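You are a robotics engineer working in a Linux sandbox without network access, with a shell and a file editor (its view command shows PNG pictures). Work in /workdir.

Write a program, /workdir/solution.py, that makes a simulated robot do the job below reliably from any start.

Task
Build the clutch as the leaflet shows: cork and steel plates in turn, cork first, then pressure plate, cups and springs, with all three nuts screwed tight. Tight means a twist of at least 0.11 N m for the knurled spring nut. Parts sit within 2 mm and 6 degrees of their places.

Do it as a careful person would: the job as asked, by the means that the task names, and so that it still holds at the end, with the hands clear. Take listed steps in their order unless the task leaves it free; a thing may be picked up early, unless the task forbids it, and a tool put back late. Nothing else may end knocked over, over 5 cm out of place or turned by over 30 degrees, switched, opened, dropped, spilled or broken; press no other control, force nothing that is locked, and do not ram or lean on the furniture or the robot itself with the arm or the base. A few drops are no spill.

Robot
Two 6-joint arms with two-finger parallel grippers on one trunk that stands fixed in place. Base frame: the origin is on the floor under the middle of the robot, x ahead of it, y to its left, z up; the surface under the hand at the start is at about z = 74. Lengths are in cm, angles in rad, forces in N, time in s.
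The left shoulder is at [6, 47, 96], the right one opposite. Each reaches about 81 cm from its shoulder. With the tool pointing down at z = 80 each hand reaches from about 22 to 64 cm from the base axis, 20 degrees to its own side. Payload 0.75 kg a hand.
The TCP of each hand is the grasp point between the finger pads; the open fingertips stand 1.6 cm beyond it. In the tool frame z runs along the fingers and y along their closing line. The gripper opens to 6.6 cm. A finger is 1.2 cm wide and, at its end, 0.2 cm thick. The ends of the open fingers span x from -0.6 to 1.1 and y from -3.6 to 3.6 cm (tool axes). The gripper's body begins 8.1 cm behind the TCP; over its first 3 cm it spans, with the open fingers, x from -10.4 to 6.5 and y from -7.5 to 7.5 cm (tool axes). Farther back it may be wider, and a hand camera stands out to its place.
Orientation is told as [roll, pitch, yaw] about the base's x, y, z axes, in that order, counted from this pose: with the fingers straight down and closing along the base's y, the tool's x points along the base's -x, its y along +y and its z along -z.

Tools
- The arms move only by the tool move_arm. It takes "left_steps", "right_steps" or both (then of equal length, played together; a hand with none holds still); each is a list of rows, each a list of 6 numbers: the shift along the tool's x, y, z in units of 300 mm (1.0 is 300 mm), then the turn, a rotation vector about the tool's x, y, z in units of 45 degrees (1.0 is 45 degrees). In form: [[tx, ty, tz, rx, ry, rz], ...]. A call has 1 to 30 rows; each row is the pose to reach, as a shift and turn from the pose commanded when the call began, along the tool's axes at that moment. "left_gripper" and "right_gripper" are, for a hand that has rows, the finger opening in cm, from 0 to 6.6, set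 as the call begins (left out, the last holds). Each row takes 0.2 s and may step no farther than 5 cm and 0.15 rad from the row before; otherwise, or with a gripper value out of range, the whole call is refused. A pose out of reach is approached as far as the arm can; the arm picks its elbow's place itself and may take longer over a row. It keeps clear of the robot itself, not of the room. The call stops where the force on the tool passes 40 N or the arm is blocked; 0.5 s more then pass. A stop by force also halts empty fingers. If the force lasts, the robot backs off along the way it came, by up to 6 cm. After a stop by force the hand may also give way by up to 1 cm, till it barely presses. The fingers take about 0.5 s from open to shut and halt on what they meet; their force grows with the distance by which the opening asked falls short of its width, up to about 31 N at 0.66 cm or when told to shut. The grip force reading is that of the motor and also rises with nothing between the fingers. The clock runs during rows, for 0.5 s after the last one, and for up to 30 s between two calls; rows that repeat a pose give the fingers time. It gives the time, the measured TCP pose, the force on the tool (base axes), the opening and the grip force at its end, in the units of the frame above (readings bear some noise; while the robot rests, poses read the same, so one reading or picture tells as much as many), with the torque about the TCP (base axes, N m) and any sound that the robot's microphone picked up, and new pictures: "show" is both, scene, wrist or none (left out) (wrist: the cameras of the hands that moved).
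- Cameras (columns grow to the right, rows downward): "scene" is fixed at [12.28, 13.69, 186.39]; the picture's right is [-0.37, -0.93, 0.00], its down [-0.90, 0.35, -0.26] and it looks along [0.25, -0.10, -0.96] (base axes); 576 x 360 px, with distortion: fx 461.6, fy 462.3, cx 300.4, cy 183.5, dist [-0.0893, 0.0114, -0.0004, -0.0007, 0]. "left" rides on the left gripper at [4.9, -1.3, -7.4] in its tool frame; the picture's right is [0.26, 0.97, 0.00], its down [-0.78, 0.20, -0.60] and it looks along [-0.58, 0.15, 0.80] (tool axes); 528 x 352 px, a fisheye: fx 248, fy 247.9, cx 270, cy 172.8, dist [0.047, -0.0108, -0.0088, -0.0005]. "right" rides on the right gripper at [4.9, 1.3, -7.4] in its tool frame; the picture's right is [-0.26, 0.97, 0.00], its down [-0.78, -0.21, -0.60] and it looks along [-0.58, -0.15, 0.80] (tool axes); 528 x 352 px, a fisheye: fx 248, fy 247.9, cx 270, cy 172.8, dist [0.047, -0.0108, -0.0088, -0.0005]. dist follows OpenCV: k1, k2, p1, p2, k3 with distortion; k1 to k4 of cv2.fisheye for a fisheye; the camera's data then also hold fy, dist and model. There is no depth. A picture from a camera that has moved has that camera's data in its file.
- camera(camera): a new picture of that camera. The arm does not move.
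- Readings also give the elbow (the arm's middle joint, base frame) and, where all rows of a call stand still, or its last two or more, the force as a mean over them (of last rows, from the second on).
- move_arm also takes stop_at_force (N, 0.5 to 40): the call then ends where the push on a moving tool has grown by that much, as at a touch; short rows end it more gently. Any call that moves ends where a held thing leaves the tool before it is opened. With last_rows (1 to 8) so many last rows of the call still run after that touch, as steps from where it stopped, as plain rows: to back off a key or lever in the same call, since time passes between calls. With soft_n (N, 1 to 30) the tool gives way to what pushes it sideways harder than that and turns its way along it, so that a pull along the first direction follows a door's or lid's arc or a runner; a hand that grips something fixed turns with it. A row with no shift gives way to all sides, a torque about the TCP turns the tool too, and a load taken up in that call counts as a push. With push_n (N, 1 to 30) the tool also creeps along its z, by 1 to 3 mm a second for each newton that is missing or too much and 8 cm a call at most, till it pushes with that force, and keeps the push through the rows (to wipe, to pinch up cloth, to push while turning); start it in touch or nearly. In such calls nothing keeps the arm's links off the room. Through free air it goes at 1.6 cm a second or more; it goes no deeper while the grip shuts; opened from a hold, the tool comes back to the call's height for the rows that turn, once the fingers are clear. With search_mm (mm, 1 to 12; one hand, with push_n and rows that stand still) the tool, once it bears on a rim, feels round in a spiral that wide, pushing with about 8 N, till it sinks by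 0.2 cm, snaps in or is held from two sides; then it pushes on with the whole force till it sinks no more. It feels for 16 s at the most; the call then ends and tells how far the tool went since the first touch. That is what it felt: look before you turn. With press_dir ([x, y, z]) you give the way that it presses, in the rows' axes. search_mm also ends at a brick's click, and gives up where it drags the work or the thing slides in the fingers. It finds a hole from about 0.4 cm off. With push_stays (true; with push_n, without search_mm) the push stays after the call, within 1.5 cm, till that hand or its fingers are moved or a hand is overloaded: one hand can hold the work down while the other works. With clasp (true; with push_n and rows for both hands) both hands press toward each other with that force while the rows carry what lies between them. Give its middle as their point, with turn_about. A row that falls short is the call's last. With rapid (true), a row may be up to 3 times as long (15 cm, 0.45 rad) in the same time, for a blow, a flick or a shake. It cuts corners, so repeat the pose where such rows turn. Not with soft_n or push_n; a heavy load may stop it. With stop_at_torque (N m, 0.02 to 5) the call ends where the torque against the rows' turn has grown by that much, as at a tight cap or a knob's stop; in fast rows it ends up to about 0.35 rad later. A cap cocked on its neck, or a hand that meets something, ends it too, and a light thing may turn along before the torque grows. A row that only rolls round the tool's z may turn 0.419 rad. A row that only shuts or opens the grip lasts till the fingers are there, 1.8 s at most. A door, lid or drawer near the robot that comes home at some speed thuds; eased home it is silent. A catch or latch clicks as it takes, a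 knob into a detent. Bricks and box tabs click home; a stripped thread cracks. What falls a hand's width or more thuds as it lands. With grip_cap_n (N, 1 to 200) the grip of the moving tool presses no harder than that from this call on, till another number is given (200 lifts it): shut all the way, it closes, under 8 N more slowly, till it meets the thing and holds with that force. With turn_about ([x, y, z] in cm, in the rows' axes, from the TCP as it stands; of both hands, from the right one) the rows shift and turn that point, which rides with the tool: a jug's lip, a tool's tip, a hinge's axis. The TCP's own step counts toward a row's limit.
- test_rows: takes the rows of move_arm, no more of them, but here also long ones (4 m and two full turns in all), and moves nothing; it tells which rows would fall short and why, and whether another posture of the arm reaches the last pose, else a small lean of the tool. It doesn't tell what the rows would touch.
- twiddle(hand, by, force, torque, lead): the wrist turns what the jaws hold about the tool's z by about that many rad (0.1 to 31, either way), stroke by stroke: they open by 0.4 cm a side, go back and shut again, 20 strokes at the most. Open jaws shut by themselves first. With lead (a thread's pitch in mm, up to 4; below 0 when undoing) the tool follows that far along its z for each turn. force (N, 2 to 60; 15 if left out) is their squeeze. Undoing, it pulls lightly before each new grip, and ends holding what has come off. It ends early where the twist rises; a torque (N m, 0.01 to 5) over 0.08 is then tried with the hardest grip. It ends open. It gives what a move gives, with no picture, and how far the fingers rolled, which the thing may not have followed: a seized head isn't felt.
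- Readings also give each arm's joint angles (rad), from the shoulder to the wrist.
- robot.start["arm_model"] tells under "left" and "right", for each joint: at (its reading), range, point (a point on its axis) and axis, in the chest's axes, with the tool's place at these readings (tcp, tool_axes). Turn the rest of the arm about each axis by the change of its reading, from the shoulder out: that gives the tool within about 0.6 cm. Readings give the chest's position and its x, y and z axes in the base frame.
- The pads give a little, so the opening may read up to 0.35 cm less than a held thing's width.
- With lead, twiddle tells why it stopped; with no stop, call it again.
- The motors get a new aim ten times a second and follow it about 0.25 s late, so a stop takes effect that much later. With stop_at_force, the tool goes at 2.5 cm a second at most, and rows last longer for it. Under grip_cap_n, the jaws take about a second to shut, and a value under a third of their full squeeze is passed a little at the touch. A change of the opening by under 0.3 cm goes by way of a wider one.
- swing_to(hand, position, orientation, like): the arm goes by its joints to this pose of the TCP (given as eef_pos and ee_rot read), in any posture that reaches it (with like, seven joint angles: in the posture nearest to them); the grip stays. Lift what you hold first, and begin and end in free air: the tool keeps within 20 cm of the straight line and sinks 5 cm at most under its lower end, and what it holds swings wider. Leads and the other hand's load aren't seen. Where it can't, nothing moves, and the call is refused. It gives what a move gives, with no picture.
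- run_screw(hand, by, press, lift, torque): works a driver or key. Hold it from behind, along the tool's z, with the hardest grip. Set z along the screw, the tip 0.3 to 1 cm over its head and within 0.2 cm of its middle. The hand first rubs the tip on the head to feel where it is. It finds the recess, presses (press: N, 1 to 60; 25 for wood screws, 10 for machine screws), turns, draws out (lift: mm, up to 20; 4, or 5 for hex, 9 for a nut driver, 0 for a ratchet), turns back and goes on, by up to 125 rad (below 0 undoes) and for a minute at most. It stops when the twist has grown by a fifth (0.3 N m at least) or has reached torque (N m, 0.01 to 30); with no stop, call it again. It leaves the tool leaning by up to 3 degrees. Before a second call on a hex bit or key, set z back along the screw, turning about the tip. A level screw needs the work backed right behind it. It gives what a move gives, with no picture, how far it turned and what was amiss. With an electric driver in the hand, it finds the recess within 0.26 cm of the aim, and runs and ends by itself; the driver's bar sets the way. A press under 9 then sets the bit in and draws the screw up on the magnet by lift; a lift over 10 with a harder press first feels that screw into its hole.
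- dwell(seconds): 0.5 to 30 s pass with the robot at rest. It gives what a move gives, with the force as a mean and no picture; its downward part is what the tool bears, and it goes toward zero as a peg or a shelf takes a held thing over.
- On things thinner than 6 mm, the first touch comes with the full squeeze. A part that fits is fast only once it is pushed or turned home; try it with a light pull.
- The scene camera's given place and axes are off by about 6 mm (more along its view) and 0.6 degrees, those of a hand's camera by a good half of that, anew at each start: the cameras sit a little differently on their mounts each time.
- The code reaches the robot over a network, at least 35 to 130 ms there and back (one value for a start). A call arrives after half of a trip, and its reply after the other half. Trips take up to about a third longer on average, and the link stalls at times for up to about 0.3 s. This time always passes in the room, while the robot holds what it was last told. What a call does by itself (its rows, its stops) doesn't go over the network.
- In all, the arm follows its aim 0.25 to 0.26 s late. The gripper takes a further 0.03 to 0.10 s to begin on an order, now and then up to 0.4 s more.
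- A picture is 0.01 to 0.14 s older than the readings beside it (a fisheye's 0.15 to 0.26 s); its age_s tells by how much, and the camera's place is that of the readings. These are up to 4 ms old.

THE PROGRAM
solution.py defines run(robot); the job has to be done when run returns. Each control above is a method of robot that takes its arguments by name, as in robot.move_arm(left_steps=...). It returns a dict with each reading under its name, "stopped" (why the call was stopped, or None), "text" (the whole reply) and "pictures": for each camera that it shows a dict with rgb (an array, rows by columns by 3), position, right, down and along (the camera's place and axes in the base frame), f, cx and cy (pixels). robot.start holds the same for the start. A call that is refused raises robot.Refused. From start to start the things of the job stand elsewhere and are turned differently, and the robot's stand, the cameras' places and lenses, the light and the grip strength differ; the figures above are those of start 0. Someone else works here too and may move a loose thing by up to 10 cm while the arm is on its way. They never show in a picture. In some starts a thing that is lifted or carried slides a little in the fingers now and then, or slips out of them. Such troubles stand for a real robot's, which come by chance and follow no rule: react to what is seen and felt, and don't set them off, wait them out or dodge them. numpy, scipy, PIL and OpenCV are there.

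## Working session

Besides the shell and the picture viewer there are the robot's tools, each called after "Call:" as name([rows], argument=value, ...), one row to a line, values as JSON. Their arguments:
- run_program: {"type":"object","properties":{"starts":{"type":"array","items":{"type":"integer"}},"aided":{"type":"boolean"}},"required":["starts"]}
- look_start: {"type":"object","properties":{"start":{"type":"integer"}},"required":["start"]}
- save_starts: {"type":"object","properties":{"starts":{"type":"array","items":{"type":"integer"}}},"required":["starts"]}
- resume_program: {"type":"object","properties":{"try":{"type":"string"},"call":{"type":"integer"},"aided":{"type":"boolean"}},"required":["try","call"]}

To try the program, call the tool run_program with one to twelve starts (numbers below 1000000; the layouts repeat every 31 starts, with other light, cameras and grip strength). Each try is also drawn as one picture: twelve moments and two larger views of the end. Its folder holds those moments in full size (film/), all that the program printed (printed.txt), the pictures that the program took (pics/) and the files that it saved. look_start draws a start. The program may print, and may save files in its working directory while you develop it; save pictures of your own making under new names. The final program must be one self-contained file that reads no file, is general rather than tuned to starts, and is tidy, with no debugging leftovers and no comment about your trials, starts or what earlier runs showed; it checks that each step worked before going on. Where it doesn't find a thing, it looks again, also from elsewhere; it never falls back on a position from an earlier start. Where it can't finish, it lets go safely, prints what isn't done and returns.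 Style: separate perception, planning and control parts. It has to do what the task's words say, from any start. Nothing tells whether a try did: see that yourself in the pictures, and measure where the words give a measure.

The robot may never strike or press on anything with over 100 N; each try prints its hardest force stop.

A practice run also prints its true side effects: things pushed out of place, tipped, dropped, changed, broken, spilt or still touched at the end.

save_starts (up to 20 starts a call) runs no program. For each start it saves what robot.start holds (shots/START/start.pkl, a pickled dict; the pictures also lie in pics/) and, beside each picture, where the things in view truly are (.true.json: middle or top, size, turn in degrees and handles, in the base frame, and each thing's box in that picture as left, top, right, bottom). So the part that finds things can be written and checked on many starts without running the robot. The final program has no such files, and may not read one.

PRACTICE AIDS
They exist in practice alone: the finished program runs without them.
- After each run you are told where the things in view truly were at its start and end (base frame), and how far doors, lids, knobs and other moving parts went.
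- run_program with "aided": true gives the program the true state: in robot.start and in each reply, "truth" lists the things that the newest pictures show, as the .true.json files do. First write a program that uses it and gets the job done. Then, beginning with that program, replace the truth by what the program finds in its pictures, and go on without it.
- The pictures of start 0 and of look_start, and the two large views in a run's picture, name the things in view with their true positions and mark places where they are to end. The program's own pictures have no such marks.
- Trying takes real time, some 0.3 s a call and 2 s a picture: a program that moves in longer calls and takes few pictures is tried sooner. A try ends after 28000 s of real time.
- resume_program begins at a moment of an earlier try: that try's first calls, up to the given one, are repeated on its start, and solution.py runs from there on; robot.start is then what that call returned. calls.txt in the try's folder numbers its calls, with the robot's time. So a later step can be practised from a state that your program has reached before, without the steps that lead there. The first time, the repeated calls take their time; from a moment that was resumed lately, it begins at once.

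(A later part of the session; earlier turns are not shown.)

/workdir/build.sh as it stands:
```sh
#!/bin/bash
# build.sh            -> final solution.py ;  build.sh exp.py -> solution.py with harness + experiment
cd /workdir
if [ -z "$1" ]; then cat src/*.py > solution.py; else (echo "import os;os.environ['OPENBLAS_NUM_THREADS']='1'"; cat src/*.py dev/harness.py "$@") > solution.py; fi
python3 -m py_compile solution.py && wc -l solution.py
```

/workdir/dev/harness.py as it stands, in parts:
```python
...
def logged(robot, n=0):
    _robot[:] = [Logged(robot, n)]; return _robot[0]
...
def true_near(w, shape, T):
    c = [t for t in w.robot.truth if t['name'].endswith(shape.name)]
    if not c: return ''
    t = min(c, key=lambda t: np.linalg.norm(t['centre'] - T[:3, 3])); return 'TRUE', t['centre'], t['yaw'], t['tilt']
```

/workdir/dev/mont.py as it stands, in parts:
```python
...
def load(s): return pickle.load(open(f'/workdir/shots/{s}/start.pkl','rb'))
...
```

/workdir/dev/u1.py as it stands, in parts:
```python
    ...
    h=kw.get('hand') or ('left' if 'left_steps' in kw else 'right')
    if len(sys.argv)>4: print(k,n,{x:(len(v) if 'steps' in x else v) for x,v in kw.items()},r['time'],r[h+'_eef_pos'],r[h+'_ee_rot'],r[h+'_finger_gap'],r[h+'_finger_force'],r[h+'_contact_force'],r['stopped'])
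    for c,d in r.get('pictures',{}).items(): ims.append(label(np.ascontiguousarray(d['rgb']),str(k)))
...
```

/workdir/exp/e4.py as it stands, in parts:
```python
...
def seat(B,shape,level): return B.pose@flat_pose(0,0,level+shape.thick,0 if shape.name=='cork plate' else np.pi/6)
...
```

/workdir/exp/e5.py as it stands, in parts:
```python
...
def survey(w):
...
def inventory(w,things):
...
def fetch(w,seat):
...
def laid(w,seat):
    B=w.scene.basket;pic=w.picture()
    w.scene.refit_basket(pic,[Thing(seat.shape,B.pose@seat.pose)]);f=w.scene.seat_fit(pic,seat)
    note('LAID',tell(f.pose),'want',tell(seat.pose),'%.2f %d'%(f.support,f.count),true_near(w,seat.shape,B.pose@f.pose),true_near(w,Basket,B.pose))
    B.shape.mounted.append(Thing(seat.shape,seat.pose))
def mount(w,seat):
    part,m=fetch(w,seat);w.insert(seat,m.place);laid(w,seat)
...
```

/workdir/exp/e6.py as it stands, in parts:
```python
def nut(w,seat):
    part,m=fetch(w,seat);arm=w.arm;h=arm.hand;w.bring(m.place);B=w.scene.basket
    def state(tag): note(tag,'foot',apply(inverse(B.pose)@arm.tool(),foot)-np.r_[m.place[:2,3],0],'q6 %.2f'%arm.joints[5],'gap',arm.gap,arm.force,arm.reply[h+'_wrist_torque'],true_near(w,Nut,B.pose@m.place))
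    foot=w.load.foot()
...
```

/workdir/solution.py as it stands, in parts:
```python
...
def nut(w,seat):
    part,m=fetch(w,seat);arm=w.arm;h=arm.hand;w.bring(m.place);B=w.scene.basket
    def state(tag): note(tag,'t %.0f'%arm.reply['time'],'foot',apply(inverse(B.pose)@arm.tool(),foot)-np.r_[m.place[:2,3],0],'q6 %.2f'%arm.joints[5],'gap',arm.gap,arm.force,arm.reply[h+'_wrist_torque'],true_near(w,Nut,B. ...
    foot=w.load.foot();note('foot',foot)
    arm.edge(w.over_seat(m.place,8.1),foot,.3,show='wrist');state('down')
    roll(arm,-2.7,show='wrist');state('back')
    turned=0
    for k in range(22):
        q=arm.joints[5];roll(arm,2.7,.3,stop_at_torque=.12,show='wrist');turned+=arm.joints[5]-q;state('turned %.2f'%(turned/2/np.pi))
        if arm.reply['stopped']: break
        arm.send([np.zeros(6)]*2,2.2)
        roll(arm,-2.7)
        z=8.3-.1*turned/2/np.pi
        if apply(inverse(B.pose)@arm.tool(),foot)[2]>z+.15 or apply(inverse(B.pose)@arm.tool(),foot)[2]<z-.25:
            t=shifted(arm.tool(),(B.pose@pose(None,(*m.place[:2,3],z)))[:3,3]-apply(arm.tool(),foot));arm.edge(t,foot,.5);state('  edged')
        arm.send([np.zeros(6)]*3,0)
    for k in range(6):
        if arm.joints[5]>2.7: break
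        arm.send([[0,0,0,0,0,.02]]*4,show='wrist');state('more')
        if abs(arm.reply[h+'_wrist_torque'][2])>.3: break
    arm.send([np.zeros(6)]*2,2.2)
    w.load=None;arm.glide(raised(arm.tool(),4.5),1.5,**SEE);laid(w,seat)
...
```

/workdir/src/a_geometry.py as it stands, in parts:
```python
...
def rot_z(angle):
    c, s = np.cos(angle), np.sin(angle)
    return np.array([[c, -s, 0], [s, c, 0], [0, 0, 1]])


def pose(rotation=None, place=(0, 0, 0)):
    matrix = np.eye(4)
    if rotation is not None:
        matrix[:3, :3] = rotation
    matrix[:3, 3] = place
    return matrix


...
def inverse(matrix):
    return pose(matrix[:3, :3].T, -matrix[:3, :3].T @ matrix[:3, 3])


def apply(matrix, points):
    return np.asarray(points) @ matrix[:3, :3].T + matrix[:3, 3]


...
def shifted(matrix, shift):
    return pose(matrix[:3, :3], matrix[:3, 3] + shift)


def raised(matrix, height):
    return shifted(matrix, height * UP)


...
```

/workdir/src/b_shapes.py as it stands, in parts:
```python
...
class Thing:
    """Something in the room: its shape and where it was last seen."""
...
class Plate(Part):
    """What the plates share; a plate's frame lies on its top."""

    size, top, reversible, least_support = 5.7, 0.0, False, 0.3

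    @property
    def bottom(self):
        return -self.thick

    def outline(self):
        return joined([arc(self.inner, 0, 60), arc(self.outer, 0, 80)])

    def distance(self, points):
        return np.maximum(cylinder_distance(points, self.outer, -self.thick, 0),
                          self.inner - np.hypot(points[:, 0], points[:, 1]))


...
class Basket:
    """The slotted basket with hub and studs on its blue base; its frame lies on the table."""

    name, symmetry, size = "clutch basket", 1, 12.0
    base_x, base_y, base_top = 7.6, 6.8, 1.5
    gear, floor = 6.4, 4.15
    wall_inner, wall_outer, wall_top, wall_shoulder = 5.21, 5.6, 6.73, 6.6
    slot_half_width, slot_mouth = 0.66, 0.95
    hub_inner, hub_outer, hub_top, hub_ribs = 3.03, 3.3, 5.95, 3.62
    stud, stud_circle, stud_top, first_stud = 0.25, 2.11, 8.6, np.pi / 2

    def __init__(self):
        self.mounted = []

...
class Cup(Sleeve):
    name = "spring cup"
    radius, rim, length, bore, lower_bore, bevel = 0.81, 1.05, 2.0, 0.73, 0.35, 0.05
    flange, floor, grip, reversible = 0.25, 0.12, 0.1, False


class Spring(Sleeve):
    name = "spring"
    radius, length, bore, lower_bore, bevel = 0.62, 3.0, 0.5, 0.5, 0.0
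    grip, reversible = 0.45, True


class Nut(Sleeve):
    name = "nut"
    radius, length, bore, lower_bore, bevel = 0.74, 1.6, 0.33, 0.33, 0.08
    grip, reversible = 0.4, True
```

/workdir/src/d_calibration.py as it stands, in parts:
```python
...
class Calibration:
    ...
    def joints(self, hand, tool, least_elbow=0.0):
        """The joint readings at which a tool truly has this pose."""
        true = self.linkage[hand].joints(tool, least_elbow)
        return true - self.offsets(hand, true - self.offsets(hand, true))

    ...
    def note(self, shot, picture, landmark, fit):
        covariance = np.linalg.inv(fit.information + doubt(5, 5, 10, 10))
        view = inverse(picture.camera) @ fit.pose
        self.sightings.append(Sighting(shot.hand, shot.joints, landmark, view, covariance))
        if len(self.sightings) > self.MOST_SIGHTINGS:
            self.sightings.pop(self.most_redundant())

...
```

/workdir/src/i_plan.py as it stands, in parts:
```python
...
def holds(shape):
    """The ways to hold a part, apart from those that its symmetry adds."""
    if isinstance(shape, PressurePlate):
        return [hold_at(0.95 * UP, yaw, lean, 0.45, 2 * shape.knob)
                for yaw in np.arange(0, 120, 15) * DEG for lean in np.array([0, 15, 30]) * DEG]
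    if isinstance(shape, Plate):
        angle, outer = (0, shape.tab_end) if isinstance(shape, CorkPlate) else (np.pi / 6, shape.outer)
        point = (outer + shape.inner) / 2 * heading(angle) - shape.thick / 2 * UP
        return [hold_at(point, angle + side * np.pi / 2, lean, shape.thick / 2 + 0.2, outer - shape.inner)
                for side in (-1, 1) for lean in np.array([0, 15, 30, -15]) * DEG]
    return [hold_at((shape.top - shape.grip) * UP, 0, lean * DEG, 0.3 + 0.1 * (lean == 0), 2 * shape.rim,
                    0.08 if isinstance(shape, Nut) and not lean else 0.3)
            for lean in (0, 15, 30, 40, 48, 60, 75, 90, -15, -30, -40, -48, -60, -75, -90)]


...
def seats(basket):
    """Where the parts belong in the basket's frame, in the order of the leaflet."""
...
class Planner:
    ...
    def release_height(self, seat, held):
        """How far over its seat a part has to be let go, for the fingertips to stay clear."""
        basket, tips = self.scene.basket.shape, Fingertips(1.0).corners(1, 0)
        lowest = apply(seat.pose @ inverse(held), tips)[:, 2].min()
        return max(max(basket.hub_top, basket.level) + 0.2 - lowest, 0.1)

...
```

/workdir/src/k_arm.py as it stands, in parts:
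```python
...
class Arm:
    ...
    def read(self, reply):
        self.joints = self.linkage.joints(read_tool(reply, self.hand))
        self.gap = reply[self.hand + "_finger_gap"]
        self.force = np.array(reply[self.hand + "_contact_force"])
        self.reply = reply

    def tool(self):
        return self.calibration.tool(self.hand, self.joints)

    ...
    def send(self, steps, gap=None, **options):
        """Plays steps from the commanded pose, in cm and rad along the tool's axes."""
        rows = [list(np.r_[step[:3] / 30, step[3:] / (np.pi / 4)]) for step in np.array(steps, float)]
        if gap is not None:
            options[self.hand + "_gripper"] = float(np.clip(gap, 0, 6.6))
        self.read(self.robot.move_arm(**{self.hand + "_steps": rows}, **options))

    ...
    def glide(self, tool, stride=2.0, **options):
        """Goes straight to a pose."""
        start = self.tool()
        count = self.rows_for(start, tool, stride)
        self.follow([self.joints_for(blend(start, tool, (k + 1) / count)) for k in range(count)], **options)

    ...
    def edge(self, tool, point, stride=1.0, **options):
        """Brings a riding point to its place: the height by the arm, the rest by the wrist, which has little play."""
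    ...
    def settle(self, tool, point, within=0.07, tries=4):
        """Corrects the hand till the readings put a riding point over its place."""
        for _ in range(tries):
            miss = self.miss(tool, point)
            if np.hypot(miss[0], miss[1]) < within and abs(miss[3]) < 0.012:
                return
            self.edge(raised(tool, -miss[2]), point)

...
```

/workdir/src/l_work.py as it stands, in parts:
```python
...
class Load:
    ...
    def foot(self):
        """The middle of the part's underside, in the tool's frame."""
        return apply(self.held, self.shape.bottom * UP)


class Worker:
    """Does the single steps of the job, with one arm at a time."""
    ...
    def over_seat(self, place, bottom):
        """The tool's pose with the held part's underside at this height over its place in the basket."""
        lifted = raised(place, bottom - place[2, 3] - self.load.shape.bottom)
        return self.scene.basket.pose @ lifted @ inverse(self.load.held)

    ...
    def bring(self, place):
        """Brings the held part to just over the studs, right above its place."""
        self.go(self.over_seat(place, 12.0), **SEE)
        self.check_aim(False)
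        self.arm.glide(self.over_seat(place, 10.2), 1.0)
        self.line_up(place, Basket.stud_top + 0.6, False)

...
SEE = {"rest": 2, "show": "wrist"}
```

View /workdir/v/a.png

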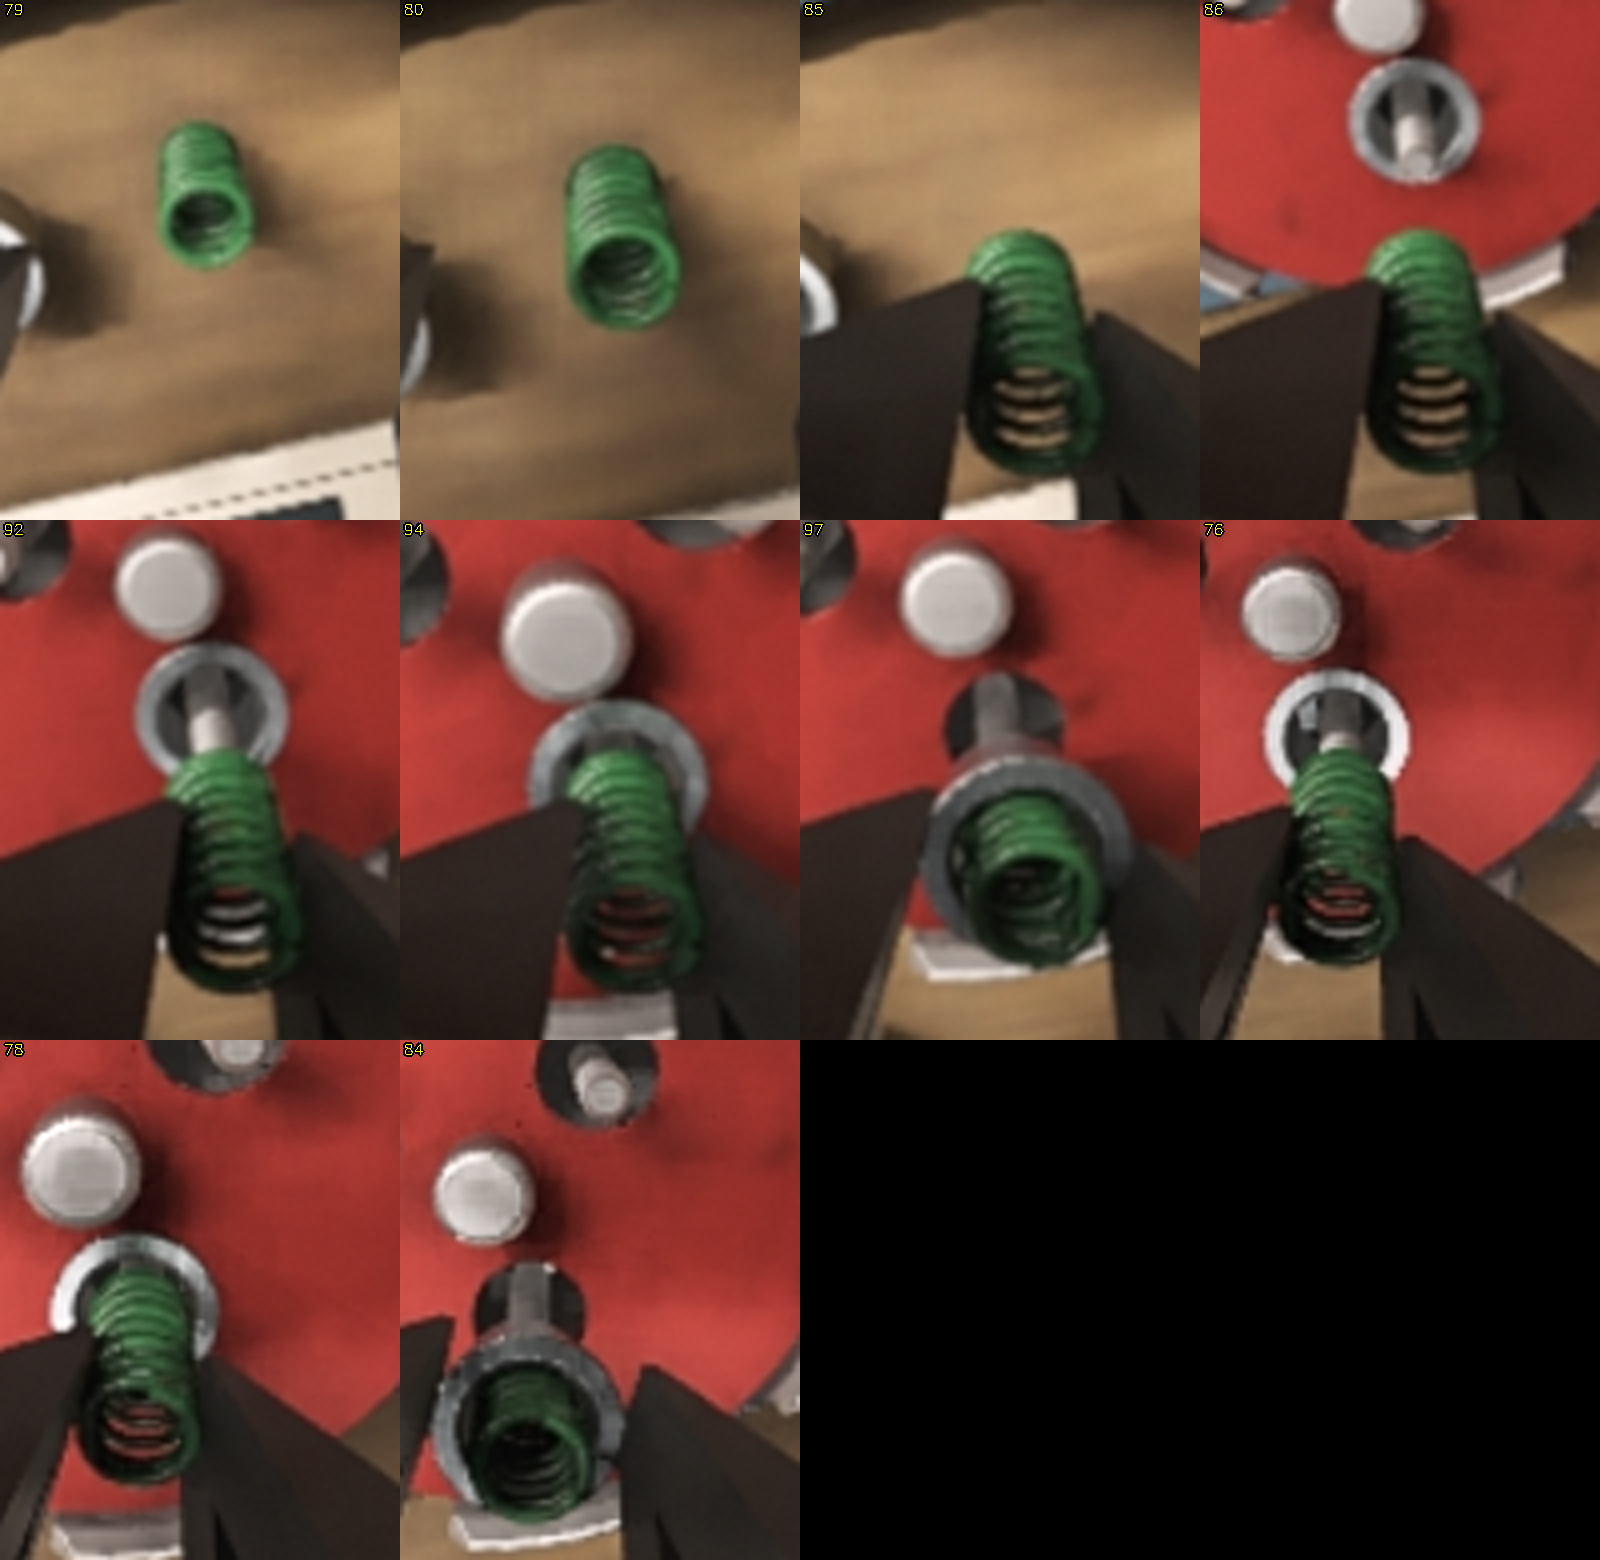

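```bash
cd /workdir
python3 - <<'E'
p='src/i_plan.py';s=open(p).read()
s=s.replace("0.08 if isinstance(shape, Nut) and not lean else 0.3","0.24 if isinstance(shape, Nut) and not lean else 0.3")
s=s.replace("return max(max(basket.hub_top, basket.level) + 0.2 - lowest, 0.1)","return max(max(basket.hub_top, basket.level) + 0.2 - lowest, seat.shape.drop)")
open(p,'w').write(s)
p='src/b_shapes.py';s=open(p).read()
s=s.replace("size, top, reversible, least_support = 5.7, 0.0, False, 0.3","size, top, reversible, least_support, drop = 5.7, 0.0, False, 0.3, 0.1")
s=s.replace("flange, floor, grip, reversible = 0.25, 0.12, 0.1, False","flange, floor, grip, drop, reversible = 0.2, 0.12, 0.1, 0.8, False").replace("grip, reversible = 0.45, True","grip, drop, reversible = 0.45, 1.3, True").replace("grip, reversible = 0.4, True","grip, drop, reversible = 0.45, 0.0, True").replace("gear, floor = 6.4, 4.15","gear, floor = 6.4, 4.2")
open(p,'w').write(s)
E
cat > exp/e7.py <<'E'
def roll(arm,to,pivot,step=.4,**kw):
    d=to-arm.joints[5];n=1+int(abs(d)/step);c=np.r_[pivot[:2],0]
    arm.send([np.r_[c-rot_z(a)@c,0,0,a] for a in d*np.arange(1,n+1)/n],**kw) if step<.15 else arm.send([np.r_[0,0,0,0,0,a] for a in d*np.arange(1,n+1)/n],turn_about=list(c),**kw)
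def nut(w,seat,test):
    part,m=fetch(w,seat);arm=w.arm;h=arm.hand;w.bring(m.place);B=w.scene.basket
    tip=np.array([.24,0,1.6]);foot=w.load.foot();note('foot',foot)
    def at(): return apply(inverse(B.pose)@arm.tool(),tip)-np.r_[m.place[:2,3],0]
    def state(tag): note(tag,'t %.0f'%arm.reply['time'],'tip',at(),'q6 %.2f'%arm.joints[5],'gap',arm.gap,arm.reply[h+'_finger_force'],arm.force,arm.reply[h+'_wrist_torque'][2],true_near(w,Nut,B.pose@m.place)[1:],true_near(w,Basket,B.pose)[2:])
    def regrip(q):
        arm.send([np.zeros(6)]*2,2.3)
        try: roll(arm,q,tip)
        except w.robot.Refused as e: note('refused',e);roll(arm,q,tip,.14)
        state('  back');a=at()
        t=shifted(arm.tool(),(B.pose@pose(None,(*m.place[:2,3],np.clip(a[2],8.35,8.9))))[:3,3]-apply(arm.tool(),tip))
        if not 8.15<a[2]<9.1: arm.edge(t,tip,.5);state('  edged')
        arm.settle(t,tip,.12,2)
        arm.send([np.zeros(6)]*3,0)
    arm.edge(w.over_seat(m.place,8.15),foot,.3,show='wrist');state('down')
    turned=0
    while turned<5.6*2*np.pi:
        q=arm.joints[5];to=min(2.7,q+5.61*2*np.pi-turned)
        try: roll(arm,to,tip,stop_at_torque=.12)
        except w.robot.Refused as e: note('refused',e);roll(arm,to,tip,.14,stop_at_torque=.12)
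        turned+=arm.joints[5]-q;state('turned %.2f'%(turned/2/np.pi))
        if arm.reply['stopped']: break
        regrip(-2.7)
    for k in range(22):
        q=arm.joints[5];roll(arm,q+(.3 if k<4 else .15),tip,.05,show='wrist' if k%2 else 'none');turned+=arm.joints[5]-q;state('slow %.2f'%(turned/2/np.pi))
        if k==17: regrip(-1)
    for tq in test:
        arm.read(w.robot.twiddle(hand=h,by=.6,force=30,torque=tq,lead=1.0));arm.send([np.zeros(6)],show='wrist');state('twiddle %s'%tq)
    arm.send([np.zeros(6)]*2,2.3)
    w.load=None;arm.glide(raised(arm.tool(),4.5),1.5,**SEE);laid(w,seat)
def run(robot):
    w=Worker(logged(robot));inventory(w,survey(w))
    B=w.scene.basket.shape;S=seats(B);B.mounted=[Thing(s.shape,s.pose) for s in S[:7]]
    for k in (7,8,11): mount(w,S[k])
    nut(w,S[14],(.11,.14,.17))
E
./build.sh exp/e5.py exp/e7.py
```

```text
1875 solution.py
```

Call:
run_program(starts=[26,24,55], aided=true)

```text
start 26: the program ran to its end; ended at 378 s after 180 calls; force stops 0; side effects: none; picture: runs/018_start26/film.png
truly, at the start (base frame, cm): clutch basket middle [45.9, 20.2, 78.3], turned -90.0 degrees; cork plate middle [34.7, 42.6, 76.5], turned -82.0 degrees; steel plate middle [37.8, -4.0, 76.4], turned -104.0 degrees; cork plate middle [48.3, 42.5, 76.5], turned -70.0 degrees; steel plate middle [37.7, -17.8, 76.4], turned -86.0 degrees; cork plate middle [34.9, 56.4, 76.5], turned -97.0 degrees; steel plate middle [51.3, -17.9, 76.4], turned -110.0 degrees; cork plate middle [48.5, 56.3, 76.5], turned -76.0 degrees; pressure plate middle [40.1, -17.3, 77.3], turned -126.0 degrees; spring cup middle [27.3, 23.2, 75.0], turned 30.0 degrees; spring cup middle [35.9, 25.2, 75.0], turned 96.0 degrees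; clutch spring middle [56.1, 18.2, 75.5], turned 66.0 degrees; spring cup middle [56.4, 14.7, 75.0], turned -3.0 degrees; knurled spring nut middle [26.7, 10.6, 74.8], turned 116.0 degrees; knurled spring nut middle [60.8, -5.9, 74.8], turned 129.0 degrees; knurled spring nut middle [27.4, 0.1, 74.8], turned 116.0 degrees
truly, at the end (base frame, cm): clutch basket middle [45.8, 20.3, 78.3], turned -89.0 degrees; cork plate middle [34.7, 42.6, 76.5], turned -82.0 degrees; steel plate middle [37.8, -4.0, 76.4], turned -104.0 degrees; cork plate middle [48.3, 42.5, 76.5], turned -70.0 degrees; steel plate middle [37.7, -17.8, 76.4], turned -86.0 degrees; cork plate middle [34.9, 56.4, 76.5], turned -97.0 degrees; steel plate middle [51.3, -17.9, 76.4], turned -110.0 degrees; cork plate middle [48.5, 56.3, 76.5], turned -76.0 degrees; pressure plate middle [45.8, 20.3, 80.8], turned 31.0 degrees; spring cup middle [27.3, 23.2, 75.0], turned 30.0 degrees; clutch spring middle [49.3, 65.6, 75.5], turned -96.0 degrees; spring cup middle [47.9, 20.4, 79.6], turned 84.0 degrees; clutch spring middle [47.8, 20.4, 80.2], turned 66.0 degrees; spring cup middle [56.4, 14.7, 75.0], turned -3.0 degrees; clutch spring middle [50.2, 7.7, 76.9], turned 115.0 degrees; knurled spring nut middle [47.9, 20.4, 82.5], turned 124.0 degrees

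start 24: the program ran to its end; ended at 373 s after 186 calls; force stops 0; side effects: none; picture: runs/018_start24/film.png
truly, at the start (base frame, cm): clutch basket middle [50.7, 17.8, 78.3], turned -89.0 degrees; cork plate middle [34.8, 45.4, 76.5], turned -88.0 degrees; steel plate middle [36.7, -4.7, 76.4], turned -104.0 degrees; cork plate middle [48.3, 43.8, 76.5], turned -76.0 degrees; steel plate middle [36.7, -18.5, 76.4], turned -85.0 degrees; cork plate middle [36.5, 59.1, 76.5], turned -103.0 degrees; steel plate middle [50.3, -18.5, 76.4], turned -110.0 degrees; cork plate middle [50.0, 57.5, 76.5], turned -82.0 degrees; pressure plate middle [35.0, -13.3, 77.3], turned -177.0 degrees; spring cup middle [61.4, 45.9, 75.0], turned 43.0 degrees; clutch spring middle [36.6, 15.9, 75.5], turned 135.0 degrees; spring cup middle [43.2, 32.7, 76.4], turned -123.0 degrees; clutch spring middle [38.6, 34.3, 76.9], turned 152.0 degrees; spring cup middle [28.4, 19.0, 75.0], turned 3.0 degrees; clutch spring middle [59.4, -4.5, 75.5], turned -122.0 degrees; knurled spring nut middle [61.4, -8.2, 74.8], turned -27.0 degrees
truly, at the end (base frame, cm): clutch basket middle [50.7, 17.8, 78.3], turned -89.0 degrees; cork plate middle [34.8, 45.4, 76.5], turned -88.0 degrees; steel plate middle [36.7, -4.7, 76.4], turned -104.0 degrees; cork plate middle [48.3, 43.8, 76.5], turned -76.0 degrees; steel plate middle [36.7, -18.5, 76.4], turned -85.0 degrees; cork plate middle [36.5, 59.1, 76.5], turned -103.0 degrees; steel plate middle [50.3, -18.5, 76.4], turned -110.0 degrees; cork plate middle [50.0, 57.5, 76.5], turned -82.0 degrees; pressure plate middle [50.7, 17.8, 80.8], turned 152.0 degrees; spring cup middle [61.4, 45.9, 75.0], turned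 43.0 degrees; clutch spring middle [52.8, 17.9, 80.2], turned 153.0 degrees; spring cup middle [52.8, 17.9, 79.6], turned -137.0 degrees; clutch spring middle [38.6, 34.3, 76.9], turned 152.0 degrees; spring cup middle [28.4, 19.0, 75.0], turned 3.0 degrees; clutch spring middle [59.4, -4.5, 75.5], turned -122.0 degrees; knurled spring nut middle [52.8, 17.9, 82.5], turned -42.0 degrees

start 55: the program ran to its end; ended at 339 s after 182 calls; force stops 0; side effects: none; picture: runs/018_start55/film.png
truly, at the start (base frame, cm): clutch basket middle [50.7, 17.8, 78.3], turned -89.0 degrees; cork plate middle [34.8, 45.5, 76.5], turned -88.0 degrees; steel plate middle [36.7, -4.7, 76.4], turned -104.0 degrees; cork plate middle [48.3, 43.8, 76.5], turned -76.0 degrees; steel plate middle [36.7, -18.5, 76.4], turned -85.0 degrees; cork plate middle [36.5, 59.2, 76.5], turned -103.0 degrees; steel plate middle [50.3, -18.5, 76.4], turned -110.0 degrees; cork plate middle [50.0, 57.5, 76.5], turned -82.0 degrees; pressure plate middle [35.0, -13.3, 77.3], turned -177.0 degrees; spring cup middle [61.4, 45.9, 75.0], turned 43.0 degrees; clutch spring middle [36.6, 15.9, 75.5], turned 136.0 degrees; spring cup middle [43.2, 32.7, 76.4], turned -123.0 degrees; clutch spring middle [38.6, 34.3, 76.9], turned 152.0 degrees; spring cup middle [28.4, 19.0, 75.0], turned 3.0 degrees; clutch spring middle [59.4, -4.5, 75.5], turned -121.0 degrees; knurled spring nut middle [61.4, -8.2, 74.8], turned -27.0 degrees
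truly, at the end (base frame, cm): clutch basket middle [50.7, 17.9, 78.3], turned -89.0 degrees; cork plate middle [34.8, 45.5, 76.5], turned -88.0 degrees; steel plate middle [36.7, -4.7, 76.4], turned -104.0 degrees; cork plate middle [48.3, 43.8, 76.5], turned -76.0 degrees; steel plate middle [36.7, -18.5, 76.4], turned -85.0 degrees; cork plate middle [36.5, 59.2, 76.5], turned -103.0 degrees; steel plate middle [50.3, -18.5, 76.4], turned -110.0 degrees; cork plate middle [50.0, 57.5, 76.5], turned -82.0 degrees; pressure plate middle [50.7, 17.8, 80.8], turned 154.0 degrees; spring cup middle [61.4, 45.9, 75.0], turned 43.0 degrees; clutch spring middle [52.9, 17.9, 80.2], turned 153.0 degrees; spring cup middle [52.8, 17.9, 79.6], turned -131.0 degrees; clutch spring middle [38.6, 34.3, 76.9], turned 152.0 degrees; spring cup middle [28.4, 19.0, 75.0], turned 3.0 degrees; clutch spring middle [59.4, -4.5, 75.5], turned -121.0 degrees; knurled spring nut middle [52.8, 18.0, 82.8], turned 173.0 degrees
```

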